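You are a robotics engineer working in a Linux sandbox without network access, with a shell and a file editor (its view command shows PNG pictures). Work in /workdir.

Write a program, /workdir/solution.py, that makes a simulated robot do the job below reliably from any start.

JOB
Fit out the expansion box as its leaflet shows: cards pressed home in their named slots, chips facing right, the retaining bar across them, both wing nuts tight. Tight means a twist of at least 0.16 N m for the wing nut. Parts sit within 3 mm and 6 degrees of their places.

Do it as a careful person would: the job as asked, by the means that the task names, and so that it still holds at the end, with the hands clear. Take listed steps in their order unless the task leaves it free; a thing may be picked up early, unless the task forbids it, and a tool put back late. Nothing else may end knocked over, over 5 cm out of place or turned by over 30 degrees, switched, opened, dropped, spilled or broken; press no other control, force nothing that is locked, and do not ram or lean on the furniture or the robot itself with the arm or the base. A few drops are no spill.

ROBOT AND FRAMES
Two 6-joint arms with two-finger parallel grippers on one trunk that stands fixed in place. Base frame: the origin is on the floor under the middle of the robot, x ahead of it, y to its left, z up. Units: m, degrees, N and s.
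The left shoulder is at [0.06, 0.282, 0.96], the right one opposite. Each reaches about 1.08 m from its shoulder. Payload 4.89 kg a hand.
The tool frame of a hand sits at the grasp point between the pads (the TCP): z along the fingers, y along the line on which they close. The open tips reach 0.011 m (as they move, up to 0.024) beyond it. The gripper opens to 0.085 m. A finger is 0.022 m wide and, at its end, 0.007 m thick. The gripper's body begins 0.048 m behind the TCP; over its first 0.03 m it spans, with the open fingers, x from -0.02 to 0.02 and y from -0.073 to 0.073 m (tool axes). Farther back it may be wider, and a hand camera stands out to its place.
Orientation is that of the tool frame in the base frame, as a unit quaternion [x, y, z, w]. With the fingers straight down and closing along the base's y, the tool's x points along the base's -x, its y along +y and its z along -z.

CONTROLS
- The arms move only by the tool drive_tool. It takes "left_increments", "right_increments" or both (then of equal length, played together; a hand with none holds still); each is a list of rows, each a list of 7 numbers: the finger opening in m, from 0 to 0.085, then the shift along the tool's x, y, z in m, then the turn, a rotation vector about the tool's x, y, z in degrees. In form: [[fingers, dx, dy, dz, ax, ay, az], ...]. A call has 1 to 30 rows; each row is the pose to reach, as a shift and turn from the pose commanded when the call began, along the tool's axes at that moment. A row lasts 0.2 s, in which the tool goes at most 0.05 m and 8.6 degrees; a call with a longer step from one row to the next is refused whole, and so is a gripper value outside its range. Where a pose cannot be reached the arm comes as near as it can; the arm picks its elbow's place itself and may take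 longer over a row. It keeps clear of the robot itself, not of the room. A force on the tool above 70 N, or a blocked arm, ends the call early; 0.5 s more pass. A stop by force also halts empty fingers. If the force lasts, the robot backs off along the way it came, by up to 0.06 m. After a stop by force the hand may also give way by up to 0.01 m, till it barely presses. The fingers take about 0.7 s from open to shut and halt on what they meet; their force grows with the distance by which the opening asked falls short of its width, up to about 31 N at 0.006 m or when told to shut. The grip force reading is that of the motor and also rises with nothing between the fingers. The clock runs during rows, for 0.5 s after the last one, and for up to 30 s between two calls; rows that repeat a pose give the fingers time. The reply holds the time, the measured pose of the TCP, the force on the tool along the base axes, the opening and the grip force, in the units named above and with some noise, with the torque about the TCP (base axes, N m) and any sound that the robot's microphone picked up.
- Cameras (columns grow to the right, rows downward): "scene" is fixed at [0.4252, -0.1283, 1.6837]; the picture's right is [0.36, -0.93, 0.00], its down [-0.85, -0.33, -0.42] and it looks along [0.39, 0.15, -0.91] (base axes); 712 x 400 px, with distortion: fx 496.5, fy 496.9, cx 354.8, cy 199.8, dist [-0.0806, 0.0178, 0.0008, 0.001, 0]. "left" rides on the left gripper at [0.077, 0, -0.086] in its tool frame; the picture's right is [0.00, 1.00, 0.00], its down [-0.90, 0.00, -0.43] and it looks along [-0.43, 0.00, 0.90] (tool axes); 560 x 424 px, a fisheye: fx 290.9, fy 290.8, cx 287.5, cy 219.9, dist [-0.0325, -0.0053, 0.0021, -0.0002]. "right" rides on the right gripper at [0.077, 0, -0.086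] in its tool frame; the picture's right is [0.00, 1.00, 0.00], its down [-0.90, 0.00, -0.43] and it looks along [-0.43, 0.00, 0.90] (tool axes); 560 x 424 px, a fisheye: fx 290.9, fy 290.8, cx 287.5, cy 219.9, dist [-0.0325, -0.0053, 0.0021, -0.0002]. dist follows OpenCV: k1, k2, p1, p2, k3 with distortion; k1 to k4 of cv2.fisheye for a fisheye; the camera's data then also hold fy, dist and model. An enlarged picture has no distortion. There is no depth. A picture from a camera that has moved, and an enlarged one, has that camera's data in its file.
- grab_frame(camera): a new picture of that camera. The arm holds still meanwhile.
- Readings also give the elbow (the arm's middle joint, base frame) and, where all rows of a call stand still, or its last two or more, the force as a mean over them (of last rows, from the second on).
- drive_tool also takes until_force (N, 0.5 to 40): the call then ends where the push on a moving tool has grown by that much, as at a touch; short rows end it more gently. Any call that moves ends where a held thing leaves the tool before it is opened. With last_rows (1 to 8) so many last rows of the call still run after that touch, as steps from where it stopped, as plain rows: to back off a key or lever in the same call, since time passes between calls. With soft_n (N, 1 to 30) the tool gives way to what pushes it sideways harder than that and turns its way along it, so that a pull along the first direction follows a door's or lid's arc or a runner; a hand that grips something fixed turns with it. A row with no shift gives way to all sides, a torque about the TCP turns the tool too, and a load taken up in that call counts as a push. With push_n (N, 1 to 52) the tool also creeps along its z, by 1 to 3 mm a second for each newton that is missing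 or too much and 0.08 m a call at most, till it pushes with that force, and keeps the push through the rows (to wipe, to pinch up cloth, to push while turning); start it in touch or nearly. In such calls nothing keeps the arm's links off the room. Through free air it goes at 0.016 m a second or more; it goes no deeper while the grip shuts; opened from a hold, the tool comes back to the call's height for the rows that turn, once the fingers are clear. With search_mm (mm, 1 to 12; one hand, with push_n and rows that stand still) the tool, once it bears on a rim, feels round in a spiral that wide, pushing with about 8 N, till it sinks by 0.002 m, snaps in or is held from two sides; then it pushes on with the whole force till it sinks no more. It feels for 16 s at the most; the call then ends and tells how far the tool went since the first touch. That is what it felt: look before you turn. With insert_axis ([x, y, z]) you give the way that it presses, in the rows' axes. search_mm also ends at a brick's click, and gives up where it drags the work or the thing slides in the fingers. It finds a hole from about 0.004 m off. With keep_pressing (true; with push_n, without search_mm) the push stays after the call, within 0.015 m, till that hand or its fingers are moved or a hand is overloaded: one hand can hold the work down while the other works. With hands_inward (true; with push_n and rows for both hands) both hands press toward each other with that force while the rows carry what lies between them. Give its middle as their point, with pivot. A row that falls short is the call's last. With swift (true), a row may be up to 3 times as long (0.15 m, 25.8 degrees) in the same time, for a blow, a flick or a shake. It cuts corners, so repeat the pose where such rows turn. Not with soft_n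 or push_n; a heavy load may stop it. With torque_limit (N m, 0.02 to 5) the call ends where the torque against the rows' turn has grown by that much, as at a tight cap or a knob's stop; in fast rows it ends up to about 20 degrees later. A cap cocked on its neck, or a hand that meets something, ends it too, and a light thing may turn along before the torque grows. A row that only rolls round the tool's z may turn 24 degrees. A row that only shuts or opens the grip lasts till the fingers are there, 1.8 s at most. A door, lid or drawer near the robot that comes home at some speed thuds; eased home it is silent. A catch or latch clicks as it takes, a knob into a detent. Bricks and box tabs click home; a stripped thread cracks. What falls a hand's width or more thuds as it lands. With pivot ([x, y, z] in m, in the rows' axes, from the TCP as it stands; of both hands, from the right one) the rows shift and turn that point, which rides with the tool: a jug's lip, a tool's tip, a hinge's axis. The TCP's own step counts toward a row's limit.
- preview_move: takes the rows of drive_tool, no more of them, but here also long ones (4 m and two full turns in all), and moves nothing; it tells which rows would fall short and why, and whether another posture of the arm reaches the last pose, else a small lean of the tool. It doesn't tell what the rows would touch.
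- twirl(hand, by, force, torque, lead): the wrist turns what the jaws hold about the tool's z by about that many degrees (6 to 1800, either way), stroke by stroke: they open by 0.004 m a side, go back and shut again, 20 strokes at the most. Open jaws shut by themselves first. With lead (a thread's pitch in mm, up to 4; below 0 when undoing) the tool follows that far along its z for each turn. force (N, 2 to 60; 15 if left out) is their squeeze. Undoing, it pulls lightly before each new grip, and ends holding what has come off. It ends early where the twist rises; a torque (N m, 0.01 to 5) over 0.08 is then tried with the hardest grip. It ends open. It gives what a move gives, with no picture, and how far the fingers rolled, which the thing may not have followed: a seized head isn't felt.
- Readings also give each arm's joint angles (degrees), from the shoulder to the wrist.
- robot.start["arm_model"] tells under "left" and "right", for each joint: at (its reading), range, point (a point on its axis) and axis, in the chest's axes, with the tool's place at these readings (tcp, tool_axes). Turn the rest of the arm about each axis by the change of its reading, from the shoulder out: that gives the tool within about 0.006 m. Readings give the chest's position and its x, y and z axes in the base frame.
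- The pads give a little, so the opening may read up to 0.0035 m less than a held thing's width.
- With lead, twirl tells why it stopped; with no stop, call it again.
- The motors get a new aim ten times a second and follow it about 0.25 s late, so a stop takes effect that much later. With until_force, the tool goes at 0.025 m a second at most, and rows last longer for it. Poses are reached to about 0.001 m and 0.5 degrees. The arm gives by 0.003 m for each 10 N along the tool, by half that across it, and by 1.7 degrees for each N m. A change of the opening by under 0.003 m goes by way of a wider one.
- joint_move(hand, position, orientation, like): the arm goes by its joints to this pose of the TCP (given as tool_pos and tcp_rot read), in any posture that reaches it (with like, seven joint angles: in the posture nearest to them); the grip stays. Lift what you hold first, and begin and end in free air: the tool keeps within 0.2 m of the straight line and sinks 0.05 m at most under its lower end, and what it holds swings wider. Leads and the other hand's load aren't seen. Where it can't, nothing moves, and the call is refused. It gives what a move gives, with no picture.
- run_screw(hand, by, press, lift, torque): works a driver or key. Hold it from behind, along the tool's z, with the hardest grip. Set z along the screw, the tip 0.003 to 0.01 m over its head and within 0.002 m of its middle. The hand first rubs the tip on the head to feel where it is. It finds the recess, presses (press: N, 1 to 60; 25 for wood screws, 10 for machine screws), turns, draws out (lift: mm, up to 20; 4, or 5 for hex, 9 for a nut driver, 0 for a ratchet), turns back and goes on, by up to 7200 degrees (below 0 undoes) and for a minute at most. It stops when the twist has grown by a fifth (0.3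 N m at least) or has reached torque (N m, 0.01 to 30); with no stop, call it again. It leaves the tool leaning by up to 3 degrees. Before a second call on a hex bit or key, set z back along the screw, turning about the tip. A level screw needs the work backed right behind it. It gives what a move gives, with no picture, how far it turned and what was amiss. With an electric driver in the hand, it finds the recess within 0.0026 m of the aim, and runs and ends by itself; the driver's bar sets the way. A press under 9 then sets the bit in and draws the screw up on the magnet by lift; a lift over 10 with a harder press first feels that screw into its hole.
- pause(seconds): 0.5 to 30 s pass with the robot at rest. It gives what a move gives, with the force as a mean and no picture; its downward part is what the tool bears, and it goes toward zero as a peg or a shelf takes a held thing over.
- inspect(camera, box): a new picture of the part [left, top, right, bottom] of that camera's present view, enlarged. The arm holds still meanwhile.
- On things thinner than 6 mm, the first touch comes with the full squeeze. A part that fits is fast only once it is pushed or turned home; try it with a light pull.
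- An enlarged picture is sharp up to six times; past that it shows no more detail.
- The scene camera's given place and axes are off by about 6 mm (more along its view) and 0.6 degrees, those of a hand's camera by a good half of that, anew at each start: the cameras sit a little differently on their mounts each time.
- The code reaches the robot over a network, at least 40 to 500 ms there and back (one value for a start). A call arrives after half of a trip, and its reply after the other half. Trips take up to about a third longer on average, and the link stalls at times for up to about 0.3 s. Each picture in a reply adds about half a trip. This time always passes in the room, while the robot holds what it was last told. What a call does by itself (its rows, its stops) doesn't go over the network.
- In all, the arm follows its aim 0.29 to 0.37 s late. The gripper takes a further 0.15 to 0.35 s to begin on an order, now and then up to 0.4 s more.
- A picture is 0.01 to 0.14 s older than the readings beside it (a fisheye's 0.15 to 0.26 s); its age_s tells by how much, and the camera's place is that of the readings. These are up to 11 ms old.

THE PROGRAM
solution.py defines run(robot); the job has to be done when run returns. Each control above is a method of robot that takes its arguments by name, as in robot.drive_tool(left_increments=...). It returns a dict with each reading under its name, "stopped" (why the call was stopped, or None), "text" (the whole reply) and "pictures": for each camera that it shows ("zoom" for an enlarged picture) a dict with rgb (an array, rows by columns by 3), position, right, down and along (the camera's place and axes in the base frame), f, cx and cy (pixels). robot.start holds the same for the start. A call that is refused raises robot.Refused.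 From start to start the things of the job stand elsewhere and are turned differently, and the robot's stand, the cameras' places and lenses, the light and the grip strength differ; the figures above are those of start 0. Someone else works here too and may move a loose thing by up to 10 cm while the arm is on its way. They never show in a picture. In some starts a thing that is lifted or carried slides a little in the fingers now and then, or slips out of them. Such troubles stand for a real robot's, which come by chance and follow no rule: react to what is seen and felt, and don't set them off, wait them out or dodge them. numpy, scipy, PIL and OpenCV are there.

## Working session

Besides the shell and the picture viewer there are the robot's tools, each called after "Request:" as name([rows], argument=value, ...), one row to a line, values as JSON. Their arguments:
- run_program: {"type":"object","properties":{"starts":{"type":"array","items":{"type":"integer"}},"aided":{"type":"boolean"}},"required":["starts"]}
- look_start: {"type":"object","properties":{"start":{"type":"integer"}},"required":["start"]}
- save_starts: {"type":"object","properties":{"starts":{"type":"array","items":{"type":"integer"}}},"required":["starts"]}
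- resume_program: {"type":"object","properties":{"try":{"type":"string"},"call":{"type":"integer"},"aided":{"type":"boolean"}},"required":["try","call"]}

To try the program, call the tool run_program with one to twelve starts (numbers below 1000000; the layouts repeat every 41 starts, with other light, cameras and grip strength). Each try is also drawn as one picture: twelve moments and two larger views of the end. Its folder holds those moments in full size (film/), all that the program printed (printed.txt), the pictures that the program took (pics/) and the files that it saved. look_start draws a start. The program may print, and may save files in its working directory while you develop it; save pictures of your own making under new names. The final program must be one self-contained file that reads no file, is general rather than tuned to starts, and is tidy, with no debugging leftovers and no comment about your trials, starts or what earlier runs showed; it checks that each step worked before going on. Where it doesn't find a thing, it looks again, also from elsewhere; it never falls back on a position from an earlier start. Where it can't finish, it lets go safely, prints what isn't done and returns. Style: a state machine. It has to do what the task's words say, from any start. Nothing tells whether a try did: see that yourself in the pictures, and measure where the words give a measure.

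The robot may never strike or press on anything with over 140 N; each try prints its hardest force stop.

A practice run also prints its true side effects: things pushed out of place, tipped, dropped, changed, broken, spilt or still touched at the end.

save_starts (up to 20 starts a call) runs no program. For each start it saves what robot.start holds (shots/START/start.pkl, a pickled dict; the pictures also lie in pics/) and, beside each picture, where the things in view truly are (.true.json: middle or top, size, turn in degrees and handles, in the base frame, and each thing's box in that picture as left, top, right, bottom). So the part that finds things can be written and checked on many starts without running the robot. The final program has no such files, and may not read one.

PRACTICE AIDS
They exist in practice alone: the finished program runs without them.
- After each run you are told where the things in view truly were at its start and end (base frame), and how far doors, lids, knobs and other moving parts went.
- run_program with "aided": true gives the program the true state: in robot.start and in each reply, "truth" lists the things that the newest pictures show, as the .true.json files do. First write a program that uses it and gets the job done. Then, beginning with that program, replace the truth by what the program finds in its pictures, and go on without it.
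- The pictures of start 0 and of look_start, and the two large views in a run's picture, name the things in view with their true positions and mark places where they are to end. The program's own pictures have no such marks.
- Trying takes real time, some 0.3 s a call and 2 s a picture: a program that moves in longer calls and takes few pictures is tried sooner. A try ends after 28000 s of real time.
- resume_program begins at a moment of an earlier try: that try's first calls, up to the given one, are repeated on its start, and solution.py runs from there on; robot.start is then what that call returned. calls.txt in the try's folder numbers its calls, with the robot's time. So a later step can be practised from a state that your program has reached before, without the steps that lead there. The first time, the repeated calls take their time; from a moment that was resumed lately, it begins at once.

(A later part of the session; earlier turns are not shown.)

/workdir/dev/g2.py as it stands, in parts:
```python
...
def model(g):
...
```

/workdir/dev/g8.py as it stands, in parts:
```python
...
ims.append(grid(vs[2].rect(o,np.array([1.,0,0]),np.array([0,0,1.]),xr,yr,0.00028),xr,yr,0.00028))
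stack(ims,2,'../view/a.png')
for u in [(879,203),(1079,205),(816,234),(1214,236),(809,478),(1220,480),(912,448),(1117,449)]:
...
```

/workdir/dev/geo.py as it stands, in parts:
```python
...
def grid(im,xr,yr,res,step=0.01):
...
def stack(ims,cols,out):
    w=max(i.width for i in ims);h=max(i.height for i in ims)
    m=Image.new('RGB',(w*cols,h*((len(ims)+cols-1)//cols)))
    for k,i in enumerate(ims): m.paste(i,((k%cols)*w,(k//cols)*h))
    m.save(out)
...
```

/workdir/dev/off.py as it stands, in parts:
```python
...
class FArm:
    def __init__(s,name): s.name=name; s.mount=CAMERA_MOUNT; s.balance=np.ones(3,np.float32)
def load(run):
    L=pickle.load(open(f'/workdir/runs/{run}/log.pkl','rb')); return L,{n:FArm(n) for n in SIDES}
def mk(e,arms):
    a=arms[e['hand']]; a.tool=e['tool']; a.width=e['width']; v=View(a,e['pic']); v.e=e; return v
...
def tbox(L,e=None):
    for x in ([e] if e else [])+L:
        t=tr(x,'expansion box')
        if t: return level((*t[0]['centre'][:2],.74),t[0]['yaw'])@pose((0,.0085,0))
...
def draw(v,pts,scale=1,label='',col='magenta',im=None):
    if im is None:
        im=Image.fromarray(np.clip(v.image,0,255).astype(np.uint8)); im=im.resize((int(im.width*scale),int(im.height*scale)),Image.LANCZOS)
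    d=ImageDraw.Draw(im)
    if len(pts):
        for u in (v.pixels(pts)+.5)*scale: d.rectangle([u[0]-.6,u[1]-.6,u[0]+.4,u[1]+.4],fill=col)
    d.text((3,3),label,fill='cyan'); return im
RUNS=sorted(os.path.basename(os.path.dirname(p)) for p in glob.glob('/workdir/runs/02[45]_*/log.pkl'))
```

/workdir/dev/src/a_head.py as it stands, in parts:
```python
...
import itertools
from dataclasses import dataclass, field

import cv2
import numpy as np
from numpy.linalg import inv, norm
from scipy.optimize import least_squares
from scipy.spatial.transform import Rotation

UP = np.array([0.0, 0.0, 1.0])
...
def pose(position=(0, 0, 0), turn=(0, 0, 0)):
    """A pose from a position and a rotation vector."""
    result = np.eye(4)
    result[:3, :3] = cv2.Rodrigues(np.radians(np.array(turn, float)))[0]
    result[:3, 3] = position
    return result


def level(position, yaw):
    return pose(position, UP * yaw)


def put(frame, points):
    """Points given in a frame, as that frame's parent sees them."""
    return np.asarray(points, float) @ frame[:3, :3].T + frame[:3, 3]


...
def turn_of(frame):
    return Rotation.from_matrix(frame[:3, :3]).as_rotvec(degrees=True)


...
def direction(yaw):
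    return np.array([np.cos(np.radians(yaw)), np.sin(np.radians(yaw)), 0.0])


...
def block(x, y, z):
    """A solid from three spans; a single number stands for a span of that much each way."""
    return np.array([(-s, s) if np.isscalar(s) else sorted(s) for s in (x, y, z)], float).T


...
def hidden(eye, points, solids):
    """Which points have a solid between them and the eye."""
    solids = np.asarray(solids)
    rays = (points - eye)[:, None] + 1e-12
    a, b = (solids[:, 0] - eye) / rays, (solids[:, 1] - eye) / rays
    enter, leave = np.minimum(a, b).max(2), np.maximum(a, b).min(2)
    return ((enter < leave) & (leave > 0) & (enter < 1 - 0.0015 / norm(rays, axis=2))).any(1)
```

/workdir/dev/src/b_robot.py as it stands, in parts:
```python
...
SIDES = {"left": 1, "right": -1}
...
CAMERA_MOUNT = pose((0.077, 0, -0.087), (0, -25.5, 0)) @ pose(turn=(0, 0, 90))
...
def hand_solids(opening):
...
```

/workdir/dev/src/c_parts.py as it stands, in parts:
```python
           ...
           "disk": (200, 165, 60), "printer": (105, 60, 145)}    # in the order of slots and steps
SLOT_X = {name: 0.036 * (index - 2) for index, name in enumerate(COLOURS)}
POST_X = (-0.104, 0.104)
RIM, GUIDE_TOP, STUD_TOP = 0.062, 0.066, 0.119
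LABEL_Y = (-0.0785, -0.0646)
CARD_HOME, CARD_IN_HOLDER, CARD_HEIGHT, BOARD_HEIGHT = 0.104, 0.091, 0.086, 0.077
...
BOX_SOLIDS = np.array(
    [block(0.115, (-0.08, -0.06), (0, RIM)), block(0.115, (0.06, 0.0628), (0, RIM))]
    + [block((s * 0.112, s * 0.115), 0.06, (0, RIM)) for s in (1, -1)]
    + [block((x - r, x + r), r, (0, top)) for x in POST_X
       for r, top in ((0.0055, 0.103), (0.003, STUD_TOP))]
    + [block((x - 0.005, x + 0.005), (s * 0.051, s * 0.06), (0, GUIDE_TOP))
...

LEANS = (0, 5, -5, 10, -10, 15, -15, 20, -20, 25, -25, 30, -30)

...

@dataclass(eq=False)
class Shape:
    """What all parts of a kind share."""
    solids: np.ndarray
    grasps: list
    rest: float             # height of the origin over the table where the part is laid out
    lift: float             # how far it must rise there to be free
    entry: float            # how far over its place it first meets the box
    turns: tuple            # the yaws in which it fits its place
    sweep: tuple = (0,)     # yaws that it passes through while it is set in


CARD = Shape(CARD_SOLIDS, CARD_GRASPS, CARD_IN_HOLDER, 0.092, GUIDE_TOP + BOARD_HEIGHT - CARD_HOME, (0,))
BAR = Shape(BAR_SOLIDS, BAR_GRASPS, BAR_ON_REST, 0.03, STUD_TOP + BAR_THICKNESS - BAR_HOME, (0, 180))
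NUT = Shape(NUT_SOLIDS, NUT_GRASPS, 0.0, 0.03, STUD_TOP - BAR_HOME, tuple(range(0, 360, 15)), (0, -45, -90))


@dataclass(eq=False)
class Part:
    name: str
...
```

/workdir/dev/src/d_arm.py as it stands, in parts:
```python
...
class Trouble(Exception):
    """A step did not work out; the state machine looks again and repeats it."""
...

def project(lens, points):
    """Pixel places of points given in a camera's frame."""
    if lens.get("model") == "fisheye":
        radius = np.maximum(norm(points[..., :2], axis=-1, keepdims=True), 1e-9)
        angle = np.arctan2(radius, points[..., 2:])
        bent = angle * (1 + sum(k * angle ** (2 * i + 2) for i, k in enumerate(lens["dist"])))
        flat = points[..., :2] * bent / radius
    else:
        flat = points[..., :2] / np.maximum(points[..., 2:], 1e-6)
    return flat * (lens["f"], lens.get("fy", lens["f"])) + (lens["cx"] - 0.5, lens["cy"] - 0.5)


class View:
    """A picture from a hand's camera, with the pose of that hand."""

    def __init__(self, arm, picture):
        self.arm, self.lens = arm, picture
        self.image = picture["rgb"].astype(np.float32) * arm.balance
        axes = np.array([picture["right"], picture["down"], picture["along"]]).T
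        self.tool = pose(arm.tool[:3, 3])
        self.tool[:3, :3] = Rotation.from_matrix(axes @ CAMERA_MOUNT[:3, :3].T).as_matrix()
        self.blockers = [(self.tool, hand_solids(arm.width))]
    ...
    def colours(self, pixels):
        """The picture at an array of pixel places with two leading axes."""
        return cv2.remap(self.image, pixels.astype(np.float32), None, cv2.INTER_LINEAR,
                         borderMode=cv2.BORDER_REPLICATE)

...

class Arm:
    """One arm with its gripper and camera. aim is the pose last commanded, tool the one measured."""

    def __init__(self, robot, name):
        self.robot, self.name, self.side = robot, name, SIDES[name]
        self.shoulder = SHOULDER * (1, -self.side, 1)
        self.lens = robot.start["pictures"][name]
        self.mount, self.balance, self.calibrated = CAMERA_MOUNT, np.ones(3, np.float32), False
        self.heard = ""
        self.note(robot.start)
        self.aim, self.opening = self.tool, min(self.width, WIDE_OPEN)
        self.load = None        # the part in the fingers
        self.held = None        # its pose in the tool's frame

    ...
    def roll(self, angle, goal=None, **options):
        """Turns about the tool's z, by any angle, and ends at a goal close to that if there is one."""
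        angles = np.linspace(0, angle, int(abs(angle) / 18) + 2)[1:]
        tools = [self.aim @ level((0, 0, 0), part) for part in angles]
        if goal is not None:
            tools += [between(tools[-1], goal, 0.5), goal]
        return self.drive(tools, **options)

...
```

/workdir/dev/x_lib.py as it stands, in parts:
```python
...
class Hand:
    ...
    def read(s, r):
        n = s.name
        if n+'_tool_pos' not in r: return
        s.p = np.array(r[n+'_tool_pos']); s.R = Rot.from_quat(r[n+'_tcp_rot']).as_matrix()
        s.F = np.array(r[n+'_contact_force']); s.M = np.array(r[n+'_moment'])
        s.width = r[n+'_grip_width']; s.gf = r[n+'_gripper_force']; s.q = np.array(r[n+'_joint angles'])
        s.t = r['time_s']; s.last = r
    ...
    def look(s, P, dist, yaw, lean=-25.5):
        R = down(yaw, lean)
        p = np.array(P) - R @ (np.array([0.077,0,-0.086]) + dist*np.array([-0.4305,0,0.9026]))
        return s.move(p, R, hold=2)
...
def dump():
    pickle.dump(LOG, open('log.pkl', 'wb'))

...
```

```bash
cd /workdir/dev && python3 - <<'E'
p='src/c_parts.py'; s=open(p).read()
a=s.index("CREAM = "); b=s.index("SLOT_X = ")
s=s[:a]+'''# Colours are shares of red, green and blue, less a third each, with the box's cream as white.
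COLOURS = {"memory": (-0.115, 0.125, -0.01), "video": (-0.145, -0.04, 0.185), "sound": (0.24, -0.12, -0.12),
           "disk": (0.15, 0.065, -0.215), "printer": (-0.03, -0.13, 0.16)}    # in the order of slots and steps
STEEL, WOOD = (-0.022, -0.002, 0.024), (0.07, 0.007, -0.077)
'''+s[b:]
open(p,'w').write(s)

p='src/d_arm.py'; s=open(p).read()
a=s.index("def project("); b=s.index("class Arm:")
s=s[:a]+s[b:]
s=s.replace("np.ones(3, np.float32), False","np.float32([0.9, 0.96, 1.16]), False")
open(p,'w').write(s)
E
cat > src/e_vision.py <<'E'


# ------------------------------------------------------------------------------------- pictures

def fisheye_radius(lens, angle):
    return angle * (1 + sum(k * angle ** (2 * i + 2) for i, k in enumerate(lens["dist"])))


def project(lens, points):
    """Pixel places of points given in a camera's frame."""
    if lens.get("model") == "fisheye":
        radius = np.maximum(np.hypot(points[..., :1], points[..., 1:2]), 1e-9)
        flat = points[..., :2] * fisheye_radius(lens, np.arctan2(radius, points[..., 2:])) / radius
    else:
        flat = points[..., :2] / np.maximum(points[..., 2:], 1e-6)
    return flat * np.float32([lens["f"], lens.get("fy", lens["f"])]) + np.float32([lens["cx"], lens["cy"]]) - 0.5


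def likeness(tints, colour, palest=0.7):
    """From 0 to 1: how well tints match a colour, which may be somewhat paler or deeper."""
    colour = np.float32(colour)
    depth = np.clip((tints * colour).sum(-1) / (colour * colour).sum(-1), palest, 1.4)
    return np.exp(-((tints - depth[..., None] * colour) ** 2).sum(-1) / 0.05 ** 2)


class View:
    """A picture from a hand's camera, with the pose of that hand."""

    def __init__(self, arm, picture):
        self.arm, self.lens = arm, picture
        self.image = cv2.GaussianBlur(picture["rgb"].astype(np.float32) * arm.balance, (0, 0), 0.7)
        self.size = np.array(self.image.shape[1::-1])
        axes = np.array([picture["right"], picture["down"], picture["along"]]).T
        self.tool = pose(arm.tool[:3, 3])
        self.tool[:3, :3] = Rotation.from_matrix(axes @ CAMERA_MOUNT[:3, :3].T).as_matrix()
        self.hand = (self.tool, hand_solids(arm.width))

    @property
    def camera(self):
        return self.tool @ self.arm.mount

    @property
    def eye(self):
        return self.camera[:3, 3]

    @cached_property
    def tints(self):
        return (self.image + 3) / (self.image + 3).sum(2, keepdims=True) - np.float32(1 / 3)

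    @cached_property
    def faintest(self):
        """The least rise in level from pixel to pixel that stands out of the grain."""
        return max(1.2, 2.2 * np.median(norm(np.diff(self.image, axis=0), axis=2)))

    @cached_property
    def edge_gaps(self):
        """For each of eight directions, how far every pixel is from an edge that runs that way."""
        smooth = cv2.GaussianBlur(self.image, (0, 0), 0.8)
        dx, dy = (cv2.Sobel(smooth, cv2.CV_32F, *order) for order in ((1, 0), (0, 1)))
        edges = cv2.Canny(dx.astype(np.int16), dy.astype(np.int16), 5 * self.faintest, 9 * self.faintest,
                          L2gradient=True) > 0
        runs = np.arctan2((2 * dx * dy).sum(2), (dx * dx - dy * dy).sum(2)) * 4 / np.pi + 4
        return np.stack([cv2.distanceTransform(np.uint8(~(edges & ((runs - k + 0.9) % 8 < 1.8))), cv2.DIST_L2, 3)
                         for k in range(8)])

    def pixels(self, points):
        return project(self.lens, put(inv(self.camera), points))

    def rays(self, pixels):
        """Directions in which pixels look."""
        lens = self.lens
        flat = (pixels + 0.5 - (lens["cx"], lens["cy"])) / (lens["f"], lens.get("fy", lens["f"]))
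        radius = np.maximum(norm(flat, axis=1, keepdims=True), 1e-9)
        angle = np.arctan(radius)
        if lens.get("model") == "fisheye":
            angles = np.linspace(0, 1.5, 200)
            angle = np.interp(radius, fisheye_radius(lens, angles), angles)
        return np.c_[flat / radius * np.sin(angle), np.cos(angle)] @ self.camera[:3, :3].T

    def at_height(self, pixels, height):
        rays = self.rays(pixels)
        return self.eye + rays * (height - self.eye[2]) / np.minimum(rays[:, 2:], -1e-3)

    def colours(self, pixels):
        """The picture at an array of pixel places with two leading axes."""
        return cv2.remap(self.image, pixels.astype(np.float32), None, cv2.INTER_LINEAR,
                         borderMode=cv2.BORDER_REPLICATE)

    def index(self, pixels):
        """Rows and columns of the nearest pixels."""
        return tuple(np.clip(pixels[..., k] + 0.5, 0, self.size[k] - 1).astype(np.int32) for k in (1, 0))

    def inside(self, pixels):
        return ((pixels > 3) & (pixels < self.size - 4)).all(-1)

    def shows(self, points, blockers=()):
        seen = self.inside(self.pixels(points))
        for frame, solids in [self.hand, *blockers]:
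            local = inv(frame)
            seen &= ~hidden(put(local, self.eye), put(local, points), solids)
        return seen


# --------------------------------------------------------------------------------- fitting models

def misfit(view, edges, spots, places, tolerance):
    """For each of many poses, from 0 to 1: how far the picture is from showing the edges and colours."""
    local = (inv(view.camera) @ places).astype(np.float32)
    turns, shifts = local[:, :3, :3].transpose(0, 2, 1), local[:, None, :3, 3]
    costs = []
    if len(edges):
        edges = edges.astype(np.float32)
        points = edges[:, 0] @ turns + shifts
        pixels = project(view.lens, points)
        run = project(view.lens, points + 0.001 * edges[:, 1] @ turns) - pixels
        ways = np.round(np.arctan2(run[..., 1], run[..., 0]) * 8 / np.pi).astype(np.int32) % 8
        eyes = -(turns @ local[:, :3, 3:])[..., 0]
        facing = np.maximum(*(eyes @ edges[:, k].T - (edges[:, 0] * edges[:, k]).sum(1) for k in (2, 3))) > 0
        limit = np.maximum(tolerance * view.lens["f"] / norm(shifts, axis=2), 2)
        gaps = np.minimum(view.edge_gaps[(ways, *view.index(pixels))] / limit, 1)
        costs.append((np.where(view.inside(pixels), gaps, 0.7) * facing).sum(1) / np.maximum(facing.sum(1), 1))
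    if len(spots):
        pixels = project(view.lens, spots[:, 0].astype(np.float32) @ turns + shifts)
        match = likeness(view.tints[view.index(pixels)], spots[:, 1], 0.5)
        costs.append(1 - (match * view.inside(pixels)).mean(1))
    return np.mean(costs, axis=0) if costs else np.ones(len(places))


def scatter(places, spread, count, generator):
    """So many poses near the given ones. A spread is three shifts and three turns, in the pose's frame."""
    offsets = generator.uniform(-1, 1, (count, 6)) * spread
    steps = np.tile(np.eye(4), (count, 1, 1))
    steps[:, :3, :3] = Rotation.from_rotvec(offsets[:, 3:], degrees=True).as_matrix()
    steps[:, :3, 3] = offsets[:, :3]
    return places[np.arange(count) % len(places)] @ steps


def narrow_down(sights, spots, places, spread, tolerance, rounds=3):
    """Keeps the poses that fit best and tries new ones ever closer to them. A sight is a view and
    the edges to look for in it. Returns the poses, best first, and their misfits."""
    generator = np.random.default_rng(0)
    for step in range(rounds + 1):
        costs = np.mean([misfit(view, edges[::len(edges) // 110 + 1], spots, places, tolerance)
                         for view, edges in sights], axis=0)
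        best = np.argsort(costs)[:30]
        if step == rounds:
            return places[best], costs[best]
        places = np.concatenate([places[best], scatter(places[best], spread, 1200, generator)])
        spread, tolerance = np.multiply(spread, 0.5), max(0.6 * tolerance, 0.001)


def visible(view, model, place, blockers):
    """The model's edge samples that a view should show."""
    edges = model.edges
    sight = put(inv(place), view.eye) - edges[:, 0]
    sight /= norm(sight, axis=1, keepdims=True)
    facing = (edges[:, 2:] * sight[:, None]).sum(2).max(1) > 0.02
    across = np.abs((edges[:, 1] * sight).sum(1)) < 0.97
    return edges[facing & across & view.shows(put(place, edges[:, 0]), [(place, model.solids), *blockers])]


def find_edges(view, edges, place, reach):
    """Looks across each edge sample for the edge in the picture. Returns a function that gives, for
    any pose, how far the samples that found one are from it, in metres."""
    points = put(place, edges[:, 0])
    pixels = view.pixels(points)
    run = view.pixels(put(place, edges[:, 0] + 1e-4 * edges[:, 1])) - pixels
    run /= norm(run, axis=1, keepdims=True)
    across = run[:, ::-1] * (1, -1)
    scale = np.median(norm(points - view.eye, axis=1)) / view.lens["f"]
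    reach = max(reach / scale, 1.5)
    steps = np.arange(-int(2 * reach) - 4, int(2 * reach) + 5) / 2
    lines = pixels[:, None] + steps[:, None] * across[:, None]
    profiles = np.mean([view.colours(lines + k * run[:, None]) for k in (-2, -1, 0, 1, 2)], axis=0)
    rise = norm(profiles[:, 4:] - profiles[:, :-4], axis=2) / 2
    before, here, after, steps = rise[:, :-2], rise[:, 1:-1], rise[:, 2:], steps[3:-3]
    peaks = (here >= before) & (here > after) & (here > view.faintest)
    choice = (peaks * np.sqrt(here) * np.exp(-(steps / reach) ** 2)).argmax(1)
    rows = np.flatnonzero(peaks.any(1))
    before, here, after = (a[rows, choice[rows]] for a in (before, here, after))
    offsets = steps[choice[rows]] + 0.25 * (before - after) / (before - 2 * here + after)
    found = (pixels[rows] * across[rows]).sum(1) + offsets
    return lambda at: ((view.pixels(put(at, edges[rows, 0])) * across[rows]).sum(1) - found) * scale


def adjust(errors, start, spread, width):
    """Least squares for offsets that are expected within a spread; errors over the width count little."""
    spread = np.asarray(spread, float)
    shares = np.divide(start, spread, out=np.zeros(len(spread)), where=spread > 0)
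    for _ in range(4):
        now = errors(shares * spread)
        slopes = np.array([errors((shares + 1e-3 * unit) * spread) - now for unit in np.eye(len(spread))]) / 1e-3
        weighted = slopes / (1 + (now / width) ** 2) * 8 / max(len(now), 1) / 0.0002 ** 2
        shares -= np.linalg.solve(weighted @ slopes.T + np.eye(len(spread)), weighted @ now + shares)
    return shares * spread


def locate(views, model, guess, spread, blockers=()):
    """The pose near a guess in which a model fits the views, and the share of its edges that they bear out."""
    def sights(place):
        found = [(view, visible(view, model, place, blockers)) for view in views]
        return [(view, edges) for view, edges in found if len(edges) > 10]

    def moved(offsets):
        return guess @ pose(offsets[:3], offsets[3:])

    if not sights(guess):
        return guess, 0.0
    places = scatter(guess[None], spread, 2500, np.random.default_rng(0))
    tolerance = max(max(spread[:3]) / 3, 0.0015)
    best = narrow_down(sights(guess), model.spots, places, np.multiply(spread, 0.25), tolerance)[0][0]
    offsets = np.r_[(inv(guess) @ best)[:3, 3], turn_of(inv(guess) @ best)]
    for reach in (0.0014, 0.0009, 0.0007):
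        seen = sights(moved(offsets))
        if not seen:
            return guess, 0.0
        gauges = [find_edges(view, edges, moved(offsets), reach) for view, edges in seen]
        offsets = adjust(lambda o: np.concatenate([gauge(moved(o)) for gauge in gauges]), offsets, spread, reach / 3)
    borne_out = sum((np.abs(gauge(moved(offsets))) < 0.0005).sum() for gauge in gauges)
    return moved(offsets), borne_out / sum(len(edges) for _, edges in seen)


def calibrate_camera(views, guess, blockers):
    """Finds how a hand's camera really sits, from views of the box. Returns the box's pose and how
    far the edges still are from their places."""
    arm = views[0].arm
    fits = [(view, *locate([view], BOX, guess, (0.012, 0.012, 0.012, 1, 1, 3), blockers)) for view in views]
    fits = [(view, place) for view, place, share in fits if share > 0.4]
    if len(fits) < 4:
        raise Trouble(f"the {arm.name} camera does not see the box well enough")

    def errors(offsets):
        arm.mount = CAMERA_MOUNT @ pose(offsets[6:9], offsets[9:])
        return np.concatenate([gauge(guess @ level(offsets[:3], offsets[5])) for gauge in gauges])

    offsets, spread = np.zeros(12), (0.05, 0.05, 0.05, 0, 0, 10, 0.02, 0.02, 0.02, 3, 3, 3)
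    for width in (0.01, 0.0004, 0.0002):
        gauges = [find_edges(view, visible(view, BOX, place, blockers), place, 0.0008) for view, place in fits]
        offsets = adjust(errors, offsets, spread, width)
        left, box = np.median(np.abs(errors(offsets))), guess @ level(offsets[:3], offsets[5])
        fits = [(view, box) for view, _ in fits]
    return box, left
E
python3 - <<'E'
p='/workdir/dev/src/a_head.py'; s=open(p).read()
s=s.replace("from dataclasses import dataclass, field\n","from dataclasses import dataclass\nfrom functools import cached_property\n").replace("from scipy.optimize import least_squares\n","")
s+='''

def rectangle(x, y):
    (x0, y0, _), (x1, y1, _) = block(x, y, 0)
    return [(x0, y0), (x1, y0), (x1, y1), (x0, y1)]


def circle(radius, x=0.0, count=16):
    """A counter-clockwise outline whose sides touch a circle."""
    reach = radius / np.cos(np.pi / count)
    return [(reach * direction(yaw))[:2] + (x, 0) for yaw in np.arange(count) * 360 / count]


def prism(outline, top, bottom=None, spacing=0.004, frame=np.eye(4)):
    """Edge samples of an outline (counter-clockwise; clockwise for a hole) drawn out along z.
    A sample is four vectors: its place, its direction and the normals of the two faces that meet there."""
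    def line(first, last, *faces):
        count = max(1, round(norm(last - first) / spacing))
        return [(first + (last - first) * (k + 0.5) / count, (last - first) / norm(last - first), *faces)
                for k in range(count)]

    points = np.c_[outline, np.zeros(len(outline))]
    sides = np.cross(np.roll(points, -1, 0) - points, UP)
    sides /= norm(sides, axis=1, keepdims=True)
    samples = []
    for first, last, side, earlier in zip(points, np.roll(points, -1, 0), sides, np.roll(sides, 1, 0)):
        samples += line(first + top * UP, last + top * UP, UP, UP if bottom is None else side)
        if bottom is not None:
            samples += line(first + bottom * UP, last + bottom * UP, -UP, side)
            if top - bottom > spacing and side @ earlier < 0.5:
                samples += line(first + bottom * UP, first + top * UP, side, earlier)
    samples = np.array(samples) @ frame[:3, :3].T
    samples[:, 0] += frame[:3, 3]
    return samples


def patch(colour, xs, ys, z):
    """Spots of a colour on a grid. A spot is two vectors: its place and its colour."""
    return np.array([((x, y, z), colour) for x in xs for y in ys], float)
'''
open(p,'w').write(s)
p='/workdir/dev/src/c_parts.py'; s=open(p).read()
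s=s.replace('''LEANS = (''','''
@dataclass(eq=False)
class Model:
    """What a camera is to see of a thing."""
    solids: np.ndarray
    edges: np.ndarray
    spots: np.ndarray


BOX = Model(
    BOX_SOLIDS,
    np.concatenate([prism(rectangle((x - 0.01644, x + 0.01644), LABEL_Y), RIM) for x in SLOT_X.values()]
                   + [prism(outline, z, spacing=0.006) for outline, z in (
                       (rectangle(0.1149, (-0.08, 0.0628)), RIM), (rectangle(0.112, 0.06), RIM),
                       (rectangle(0.0921, 0.0361), 0.0117))]),
    np.concatenate([patch(COLOURS[name], x + np.linspace(-0.013, 0.013, 3), (-0.076, -0.067), RIM)
                    for name, x in SLOT_X.items()]))

LEANS = (''',1).replace("LABEL_Y = (-0.0785, -0.0646)","LABEL_Y = (-0.07854, -0.06466)")
open(p,'w').write(s)
E
sed -i 's/s.balance=np.ones(3,np.float32)/s.balance=np.float32([0.9, 0.96, 1.16])/' off.py
cat > v2.py <<'E'
from off import *
CAL={}
for run in RUNS:
    L,arms=load(run); B=tbox(L)
    for hand in SIDES:
        vs=[mk(e,arms) for e in L if e['tag']=='cal' and e['hand']==hand]
        if not vs: continue
        t=time.time(); g=B@level((.003,-.002,.002),1)
        box,left=calibrate_camera(vs,g,[]); m=inv(CAMERA_MOUNT)@arms[hand].mount; d=inv(B)@box
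        sh=[round(locate([v],BOX,box,(.003,.003,0,0,0,1))[1],2) for v in vs[:6]]
        print(run,hand[0],(d[:3,3]*1000).round(2),turn_of(d)[2].round(2),'m',(m[:3,3]*1000).round(1),turn_of(m).round(2),round(left*1000,3),np.array(sh),round(vs[0].faintest,1),round(time.time()-t,1))
        CAL[run,hand]=(arms[hand].mount,box)
pickle.dump(CAL,open('cal.pkl','wb'))
E
python3 v2.py
```

```text
Traceback (most recent call last):
  File "/workdir/dev/v2.py", line 9, in <module>
    box,left=calibrate_camera(vs,g,[]); m=inv(CAMERA_MOUNT)@arms[hand].mount; d=inv(B)@box
             ~~~~~~~~~~~~~~~~^^^^^^^^^
  File "e_vision.py", line 230, in calibrate_camera
off.Trouble: the left camera does not see the box well enough
```

```bash
cd /workdir/dev && cat > v3.py <<'E'
from off import *
L,arms=load(RUNS[0]); B=tbox(L); ims=[]
for e in [e for e in L if e['tag']=='cal'][:6]:
    v=mk(e,arms); t=time.time(); T,s=locate([v],BOX,B@level((.003,-.002,.002),1),(0.012, 0.012, 0.012, 1, 1, 3)); d=inv(B)@T
    print(d[:3,3]*1000,turn_of(d),s,v.faintest,time.time()-t)
    ims.append(draw(v,put(T,visible(v,BOX,T,[])[:,0]),.75))
stack(ims,3,'../view/a.png')
E
python3 v3.py
```

```text
[ 3. -2.  2.] [0. 0. 1.] 0.0 2.7705953 0.032431840896606445
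[ 3. -2.  2.] [0. 0. 1.] 0.0 2.8405755 0.021157264709472656
[ 3. -2.  2.] [0. 0. 1.] 0.0 2.870934 0.02446293830871582
[ 3. -2.  2.] [0. 0. 1.] 0.0 2.1137023 0.02066326141357422
[ 3. -2.  2.] [0. 0. 1.] 0.0 2.1700044 0.023773193359375
[ 3. -2.  2.] [0. 0. 1.] 0.0 2.3344247 0.015253782272338867
```

View /workdir/view/a.png

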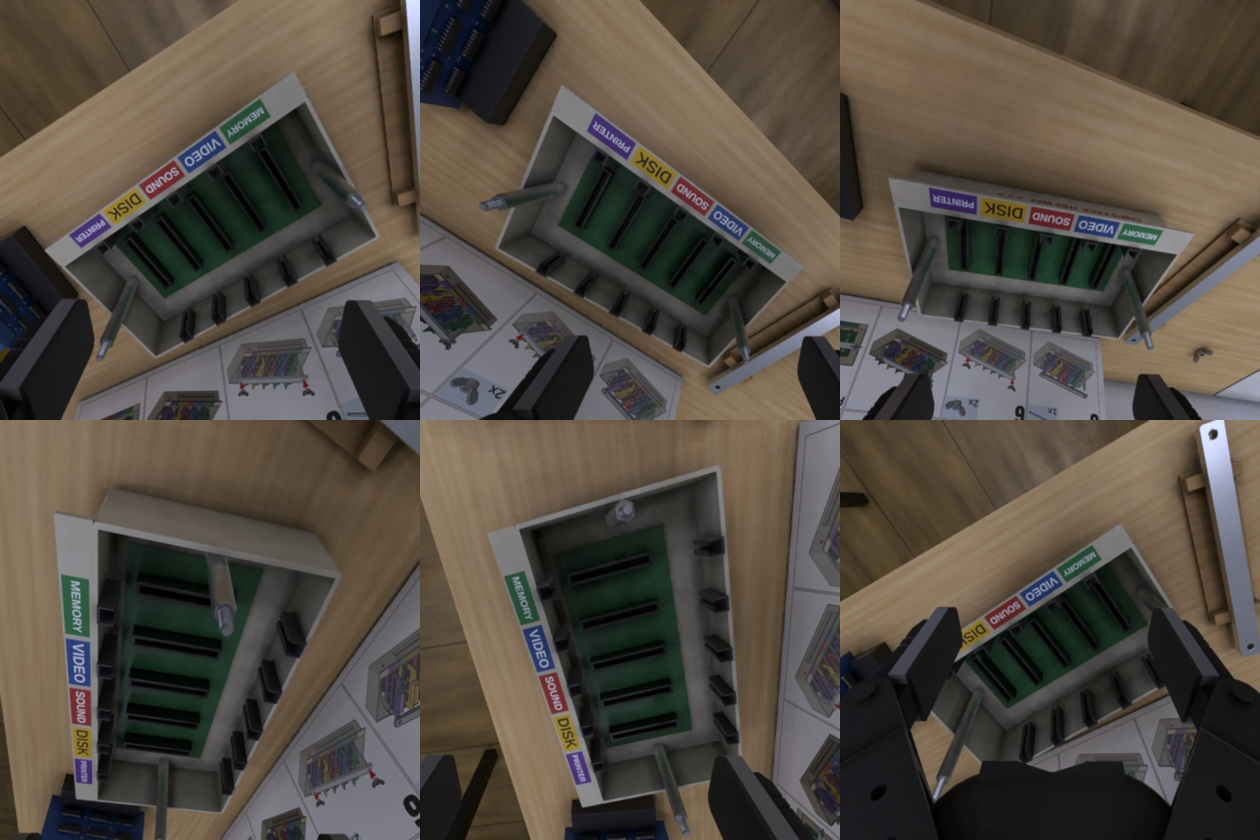

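```bash
cd /workdir/dev; ls -la . src; cat build.sh; wc -l src/*; cat src/a_head.py src/b_robot.py
```

```text
.:
total 152
drwxr-xr-x 3 agent agent 4096 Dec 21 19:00 .
drwxr-xr-x 9 agent agent 4096 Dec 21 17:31 ..
-rwxr-xr-x 1 agent agent  219 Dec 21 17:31 build.sh
-rw-r--r-- 1 agent agent  672 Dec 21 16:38 cal0.pkl
-rw-r--r-- 1 agent agent  785 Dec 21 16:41 cal1.pkl
-rw-r--r-- 1 agent agent  790 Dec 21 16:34 e1.py
-rw-r--r-- 1 agent agent 2273 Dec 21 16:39 e2.py
-rw-r--r-- 1 agent agent 1791 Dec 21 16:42 e3.py
-rw-r--r-- 1 agent agent 1483 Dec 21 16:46 e4.py
-rw-r--r-- 1 agent agent 3417 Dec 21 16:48 e5.py
-rw-r--r-- 1 agent agent  619 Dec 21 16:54 e6.py
-rw-r--r-- 1 agent agent  698 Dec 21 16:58 e7.py
-rw-r--r-- 1 agent agent  956 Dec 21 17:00 e8.py
-rw-r--r-- 1 agent agent 1274 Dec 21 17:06 e9.py
-rw-r--r-- 1 agent agent  288 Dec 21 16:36 g1.py
-rw-r--r-- 1 agent agent 2626 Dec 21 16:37 g2.py
-rw-r--r-- 1 agent agent 1307 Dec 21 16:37 g3.py
-rw-r--r-- 1 agent agent  755 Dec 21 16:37 g4.py
-rw-r--r-- 1 agent agent  386 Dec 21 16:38 g5.py
-rw-r--r-- 1 agent agent  856 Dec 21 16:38 g6.py
-rw-r--r-- 1 agent agent 2845 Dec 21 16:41 g7.py
-rw-r--r-- 1 agent agent 1117 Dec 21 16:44 g8.py
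-rw-r--r-- 1 agent agent 5581 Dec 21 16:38 geo.py
-rw-r--r-- 1 agent agent  539 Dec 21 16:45 lay.py
-rw-r--r-- 1 agent agent 1635 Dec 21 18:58 off.py
-rw-r--r-- 1 agent agent  968 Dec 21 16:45 r1.py
-rw-r--r-- 1 agent agent  524 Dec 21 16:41 show.py
-rw-r--r-- 1 agent agent  655 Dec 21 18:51 show2.py
drwxr-xr-x 2 agent agent 4096 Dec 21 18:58 src
-rw-r--r-- 1 agent agent  522 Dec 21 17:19 t_ik.py
-rw-r--r-- 1 agent agent 1910 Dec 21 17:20 t_plan.py
-rw-r--r-- 1 agent agent  944 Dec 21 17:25 t_plan2.py
-rw-r--r-- 1 agent agent 1565 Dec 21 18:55 v1.py
-rw-r--r-- 1 agent agent  713 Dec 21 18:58 v2.py
-rw-r--r-- 1 agent agent  382 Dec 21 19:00 v3.py
-rw-r--r-- 1 agent agent 5296 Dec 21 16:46 x_lib.py

src:
total 88
drwxr-xr-x 2 agent agent  4096 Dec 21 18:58 .
drwxr-xr-x 3 agent agent  4096 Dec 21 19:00 ..
-rw-r--r-- 1 agent agent  5473 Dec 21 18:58 a_head.py
-rw-r--r-- 1 agent agent  3316 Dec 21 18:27 b_robot.py
-rw-r--r-- 1 agent agent  5366 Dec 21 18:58 c_parts.py
-rw-r--r-- 1 agent agent  5985 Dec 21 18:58 d_arm.py
-rw-r--r-- 1 agent agent 12225 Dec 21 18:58 e_vision.py
-rw-r--r-- 1 agent agent 19854 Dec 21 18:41 g_job.py
-rw-r--r-- 1 agent agent  6721 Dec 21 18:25 z_tmp.py
-rw-r--r-- 1 agent agent  6598 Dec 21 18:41 z_truth.py
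-rw-r--r-- 1 agent agent   940 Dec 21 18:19 z_x1.py
#!/bin/bash
cd /workdir/dev/src; cat a_head.py b_robot.py c_parts.py d_arm.py $(ls e_*.py f_*.py 2>/dev/null) g_job.py $1 > /workdir/solution.py; python3 -m py_compile /workdir/solution.py && wc -l /workdir/solution.py
  146 src/a_head.py
   71 src/b_robot.py
  112 src/c_parts.py
  122 src/d_arm.py
  242 src/e_vision.py
  430 src/g_job.py
  122 src/z_tmp.py
  119 src/z_truth.py
   22 src/z_x1.py
 1386 total
"""Fits out the expansion box: five cards, the retaining bar, two wing nuts.

Poses are 4 x 4 matrices, in the base frame unless named otherwise; units are m, degrees and N.
A solid is a pair of corners (low, high) of a block in its owner's frame.
"""
import itertools
from dataclasses import dataclass
from functools import cached_property

import cv2
import numpy as np
from numpy.linalg import inv, norm
from scipy.spatial.transform import Rotation

UP = np.array([0.0, 0.0, 1.0])


# ---------------------------------------------------------------------------------------- poses

def pose(position=(0, 0, 0), turn=(0, 0, 0)):
    """A pose from a position and a rotation vector."""
    result = np.eye(4)
    result[:3, :3] = cv2.Rodrigues(np.radians(np.array(turn, float)))[0]
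    result[:3, 3] = position
    return result


def level(position, yaw):
    return pose(position, UP * yaw)


def put(frame, points):
    """Points given in a frame, as that frame's parent sees them."""
    return np.asarray(points, float) @ frame[:3, :3].T + frame[:3, 3]


def shifted(frame, shift):
    return pose(shift) @ frame


def turned(frame, point, turn):
    """A pose turned about a point of the base frame."""
    return pose(point, turn) @ pose(-np.asarray(point)) @ frame


def turn_of(frame):
    return Rotation.from_matrix(frame[:3, :3]).as_rotvec(degrees=True)


def heading(vector):
    return np.degrees(np.arctan2(vector[1], vector[0]))


def direction(yaw):
    return np.array([np.cos(np.radians(yaw)), np.sin(np.radians(yaw)), 0.0])


def between(first, last, share):
    """The pose so far along the straight way from one pose to another."""
    result = first @ pose(turn=share * turn_of(inv(first) @ last))
    result[:3, 3] += share * (last[:3, 3] - first[:3, 3])
    return result


def tool_pose(point, yaw, lean=0.0, depth=0.0):
    """The tool with its fingers down and its camera facing along yaw. A lean tips the fingers
    that way too. The point lies on the tool's axis, depth beyond the TCP."""
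    return level(point, yaw) @ pose(turn=(0, 180 - lean, 0)) @ pose((0, 0, -depth))


# --------------------------------------------------------------------------------------- solids

def block(x, y, z):
    """A solid from three spans; a single number stands for a span of that much each way."""
    return np.array([(-s, s) if np.isscalar(s) else sorted(s) for s in (x, y, z)], float).T


def corners(solids):
    return np.array([c for solid in solids for c in itertools.product(*solid.T)])


def shell(solids, spacing=0.008):
    """Points spread over the faces of solids."""
    points = []
    for low, high in solids:
        steps = [np.linspace(a, b, int((b - a) / spacing) + 2) for a, b in zip(low, high)]
        grid = np.stack(np.meshgrid(*steps), -1).reshape(-1, 3)
        points.append(grid[((grid == low) | (grid == high)).any(1)])
    return np.concatenate(points)


def distance(points, solids):
    """The least distance from points to solids; below 0 where one lies inside."""
    if not len(points):
        return np.inf
    solids = np.asarray(solids)
    out = np.maximum(solids[:, 0] - points[:, None], points[:, None] - solids[:, 1])
    return (norm(np.maximum(out, 0), axis=2) + np.minimum(out.max(2), 0)).min()


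def hidden(eye, points, solids):
    """Which points have a solid between them and the eye."""
    solids = np.asarray(solids)
    rays = (points - eye)[:, None] + 1e-12
    a, b = (solids[:, 0] - eye) / rays, (solids[:, 1] - eye) / rays
    enter, leave = np.minimum(a, b).max(2), np.maximum(a, b).min(2)
    return ((enter < leave) & (leave > 0) & (enter < 1 - 0.0015 / norm(rays, axis=2))).any(1)


def rectangle(x, y):
    (x0, y0, _), (x1, y1, _) = block(x, y, 0)
    return [(x0, y0), (x1, y0), (x1, y1), (x0, y1)]


def circle(radius, x=0.0, count=16):
    """A counter-clockwise outline whose sides touch a circle."""
    reach = radius / np.cos(np.pi / count)
    return [(reach * direction(yaw))[:2] + (x, 0) for yaw in np.arange(count) * 360 / count]


def prism(outline, top, bottom=None, spacing=0.004, frame=np.eye(4)):
    """Edge samples of an outline (counter-clockwise; clockwise for a hole) drawn out along z.
    A sample is four vectors: its place, its direction and the normals of the two faces that meet there."""
    def line(first, last, *faces):
        count = max(1, round(norm(last - first) / spacing))
        return [(first + (last - first) * (k + 0.5) / count, (last - first) / norm(last - first), *faces)
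                for k in range(count)]

    points = np.c_[outline, np.zeros(len(outline))]
    sides = np.cross(np.roll(points, -1, 0) - points, UP)
    sides /= norm(sides, axis=1, keepdims=True)
    samples = []
    for first, last, side, earlier in zip(points, np.roll(points, -1, 0), sides, np.roll(sides, 1, 0)):
        samples += line(first + top * UP, last + top * UP, UP, UP if bottom is None else side)
        if bottom is not None:
            samples += line(first + bottom * UP, last + bottom * UP, -UP, side)
            if top - bottom > spacing and side @ earlier < 0.5:
                samples += line(first + bottom * UP, first + top * UP, side, earlier)
    samples = np.array(samples) @ frame[:3, :3].T
    samples[:, 0] += frame[:3, 3]
    return samples


def patch(colour, xs, ys, z):
    """Spots of a colour on a grid. A spot is two vectors: its place and its colour."""
    return np.array([((x, y, z), colour) for x in xs for y in ys], float)


# ------------------------------------------------------------------------------------ the robot

SIDES = {"left": 1, "right": -1}
SHOULDER = np.array([0.06, -0.42, 0.96])     # on the right arm's first axis; the left mirrors it
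UPPER_ARM, FOREARM = 0.425, 0.392
WRIST_ASIDE, WRIST_AHEAD, WRIST_TO_TCP = 0.134, 0.1, 0.242
LINK_RADIUS = 0.055
ROLL_RANGE = 172.0
CAMERA_MOUNT = pose((0.077, 0, -0.087), (0, -25.5, 0)) @ pose(turn=(0, 0, 90))
WIDE_OPEN = 0.085


@dataclass
class Posture:
    slack: float            # reach left over; below 0 the pose is out of reach
    cramped: bool           # the arm is folded too far, or its wrist is nearly straight
    swing: float            # heading of the arm's plane
    roll: float             # the last joint, counted about the tool's z
    links: np.ndarray       # points along the wrist and the forearm


def posture(side, tool):
    """How an arm stands for a pose of its tool, elbow up."""
    mirror = np.array([1.0, -side, 1.0])
    x, z = tool[:3, 0] * mirror, tool[:3, 2] * mirror
    wrist = tool[:3, 3] * mirror - WRIST_TO_TCP * z - SHOULDER
    radius = max(norm(wrist[:2]), WRIST_ASIDE)
    swing = heading(wrist) - np.degrees(np.arcsin(WRIST_ASIDE / radius))
    ahead, aside = direction(swing), direction(swing + 90)
    link = np.cross(z, aside)
    straightness = norm(link)
    link /= straightness
    bend = wrist - WRIST_AHEAD * link
    end = bend - WRIST_ASIDE * aside
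    span = norm(end)
    lift = np.arctan2(end[2], end @ ahead) + np.arccos(np.clip(
        (span ** 2 + UPPER_ARM ** 2 - FOREARM ** 2) / (2 * span * UPPER_ARM), -1, 1))
    elbow = UPPER_ARM * (np.cos(lift) * ahead + np.sin(lift) * UP)
    links = np.vstack([np.linspace(wrist + 0.06 * z, wrist, 2), np.linspace(wrist, bend, 3)[1:],
                       np.linspace(bend, end, 3)[1:], np.linspace(end, elbow, 7)[1:]])
    roll = np.degrees(np.arctan2(np.cross(x, link) @ z, -x @ link))
    return Posture(UPPER_ARM + FOREARM - span, span < 0.25 or straightness < 0.4,
                   -side * swing, -side * roll, (links + SHOULDER) * mirror)


def tip_depth(opening):
    """How far the finger tips reach beyond the TCP."""
    return np.interp(opening, (0.025, 0.04, 0.055, 0.07, 0.085), (0.024, 0.0232, 0.021, 0.017, 0.011))


def hand_solids(opening):
    half, tip = opening / 2, tip_depth(opening)
    solids = [block(0.039, 0.039, (-0.16, -0.075)), block(0.02, 0.073, (-0.08, -0.048)),
              block((0.03, 0.1), 0.024, (-0.118, -0.082)), block((-0.052, 0), 0.03, (-0.125, -0.083))]
    for sign in (1, -1):
        solids += [block(0.011, (sign * half, sign * (half + 0.007)), (tip - 0.038, tip)),
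                   block(0.0115, (sign * half, sign * (half + 0.0135)), (tip - 0.04, tip - 0.005)),
                   block(0.0195, (sign * half, sign * min(half + 0.046, 0.073)), (-0.05, tip - 0.042))]
    return np.array(solids)


def clearance(side, tool, opening, points):
    """The least distance from the hand, the wrist and the forearm to any of the points."""
    if not len(points):
        return np.inf
    local = put(inv(tool), points)
    links = posture(side, tool).links
    return min(distance(local[norm(local, axis=1) < 0.25], hand_solids(opening)),
               np.sqrt(((points[:, None] - links) ** 2).sum(2).min()) - LINK_RADIUS)
```

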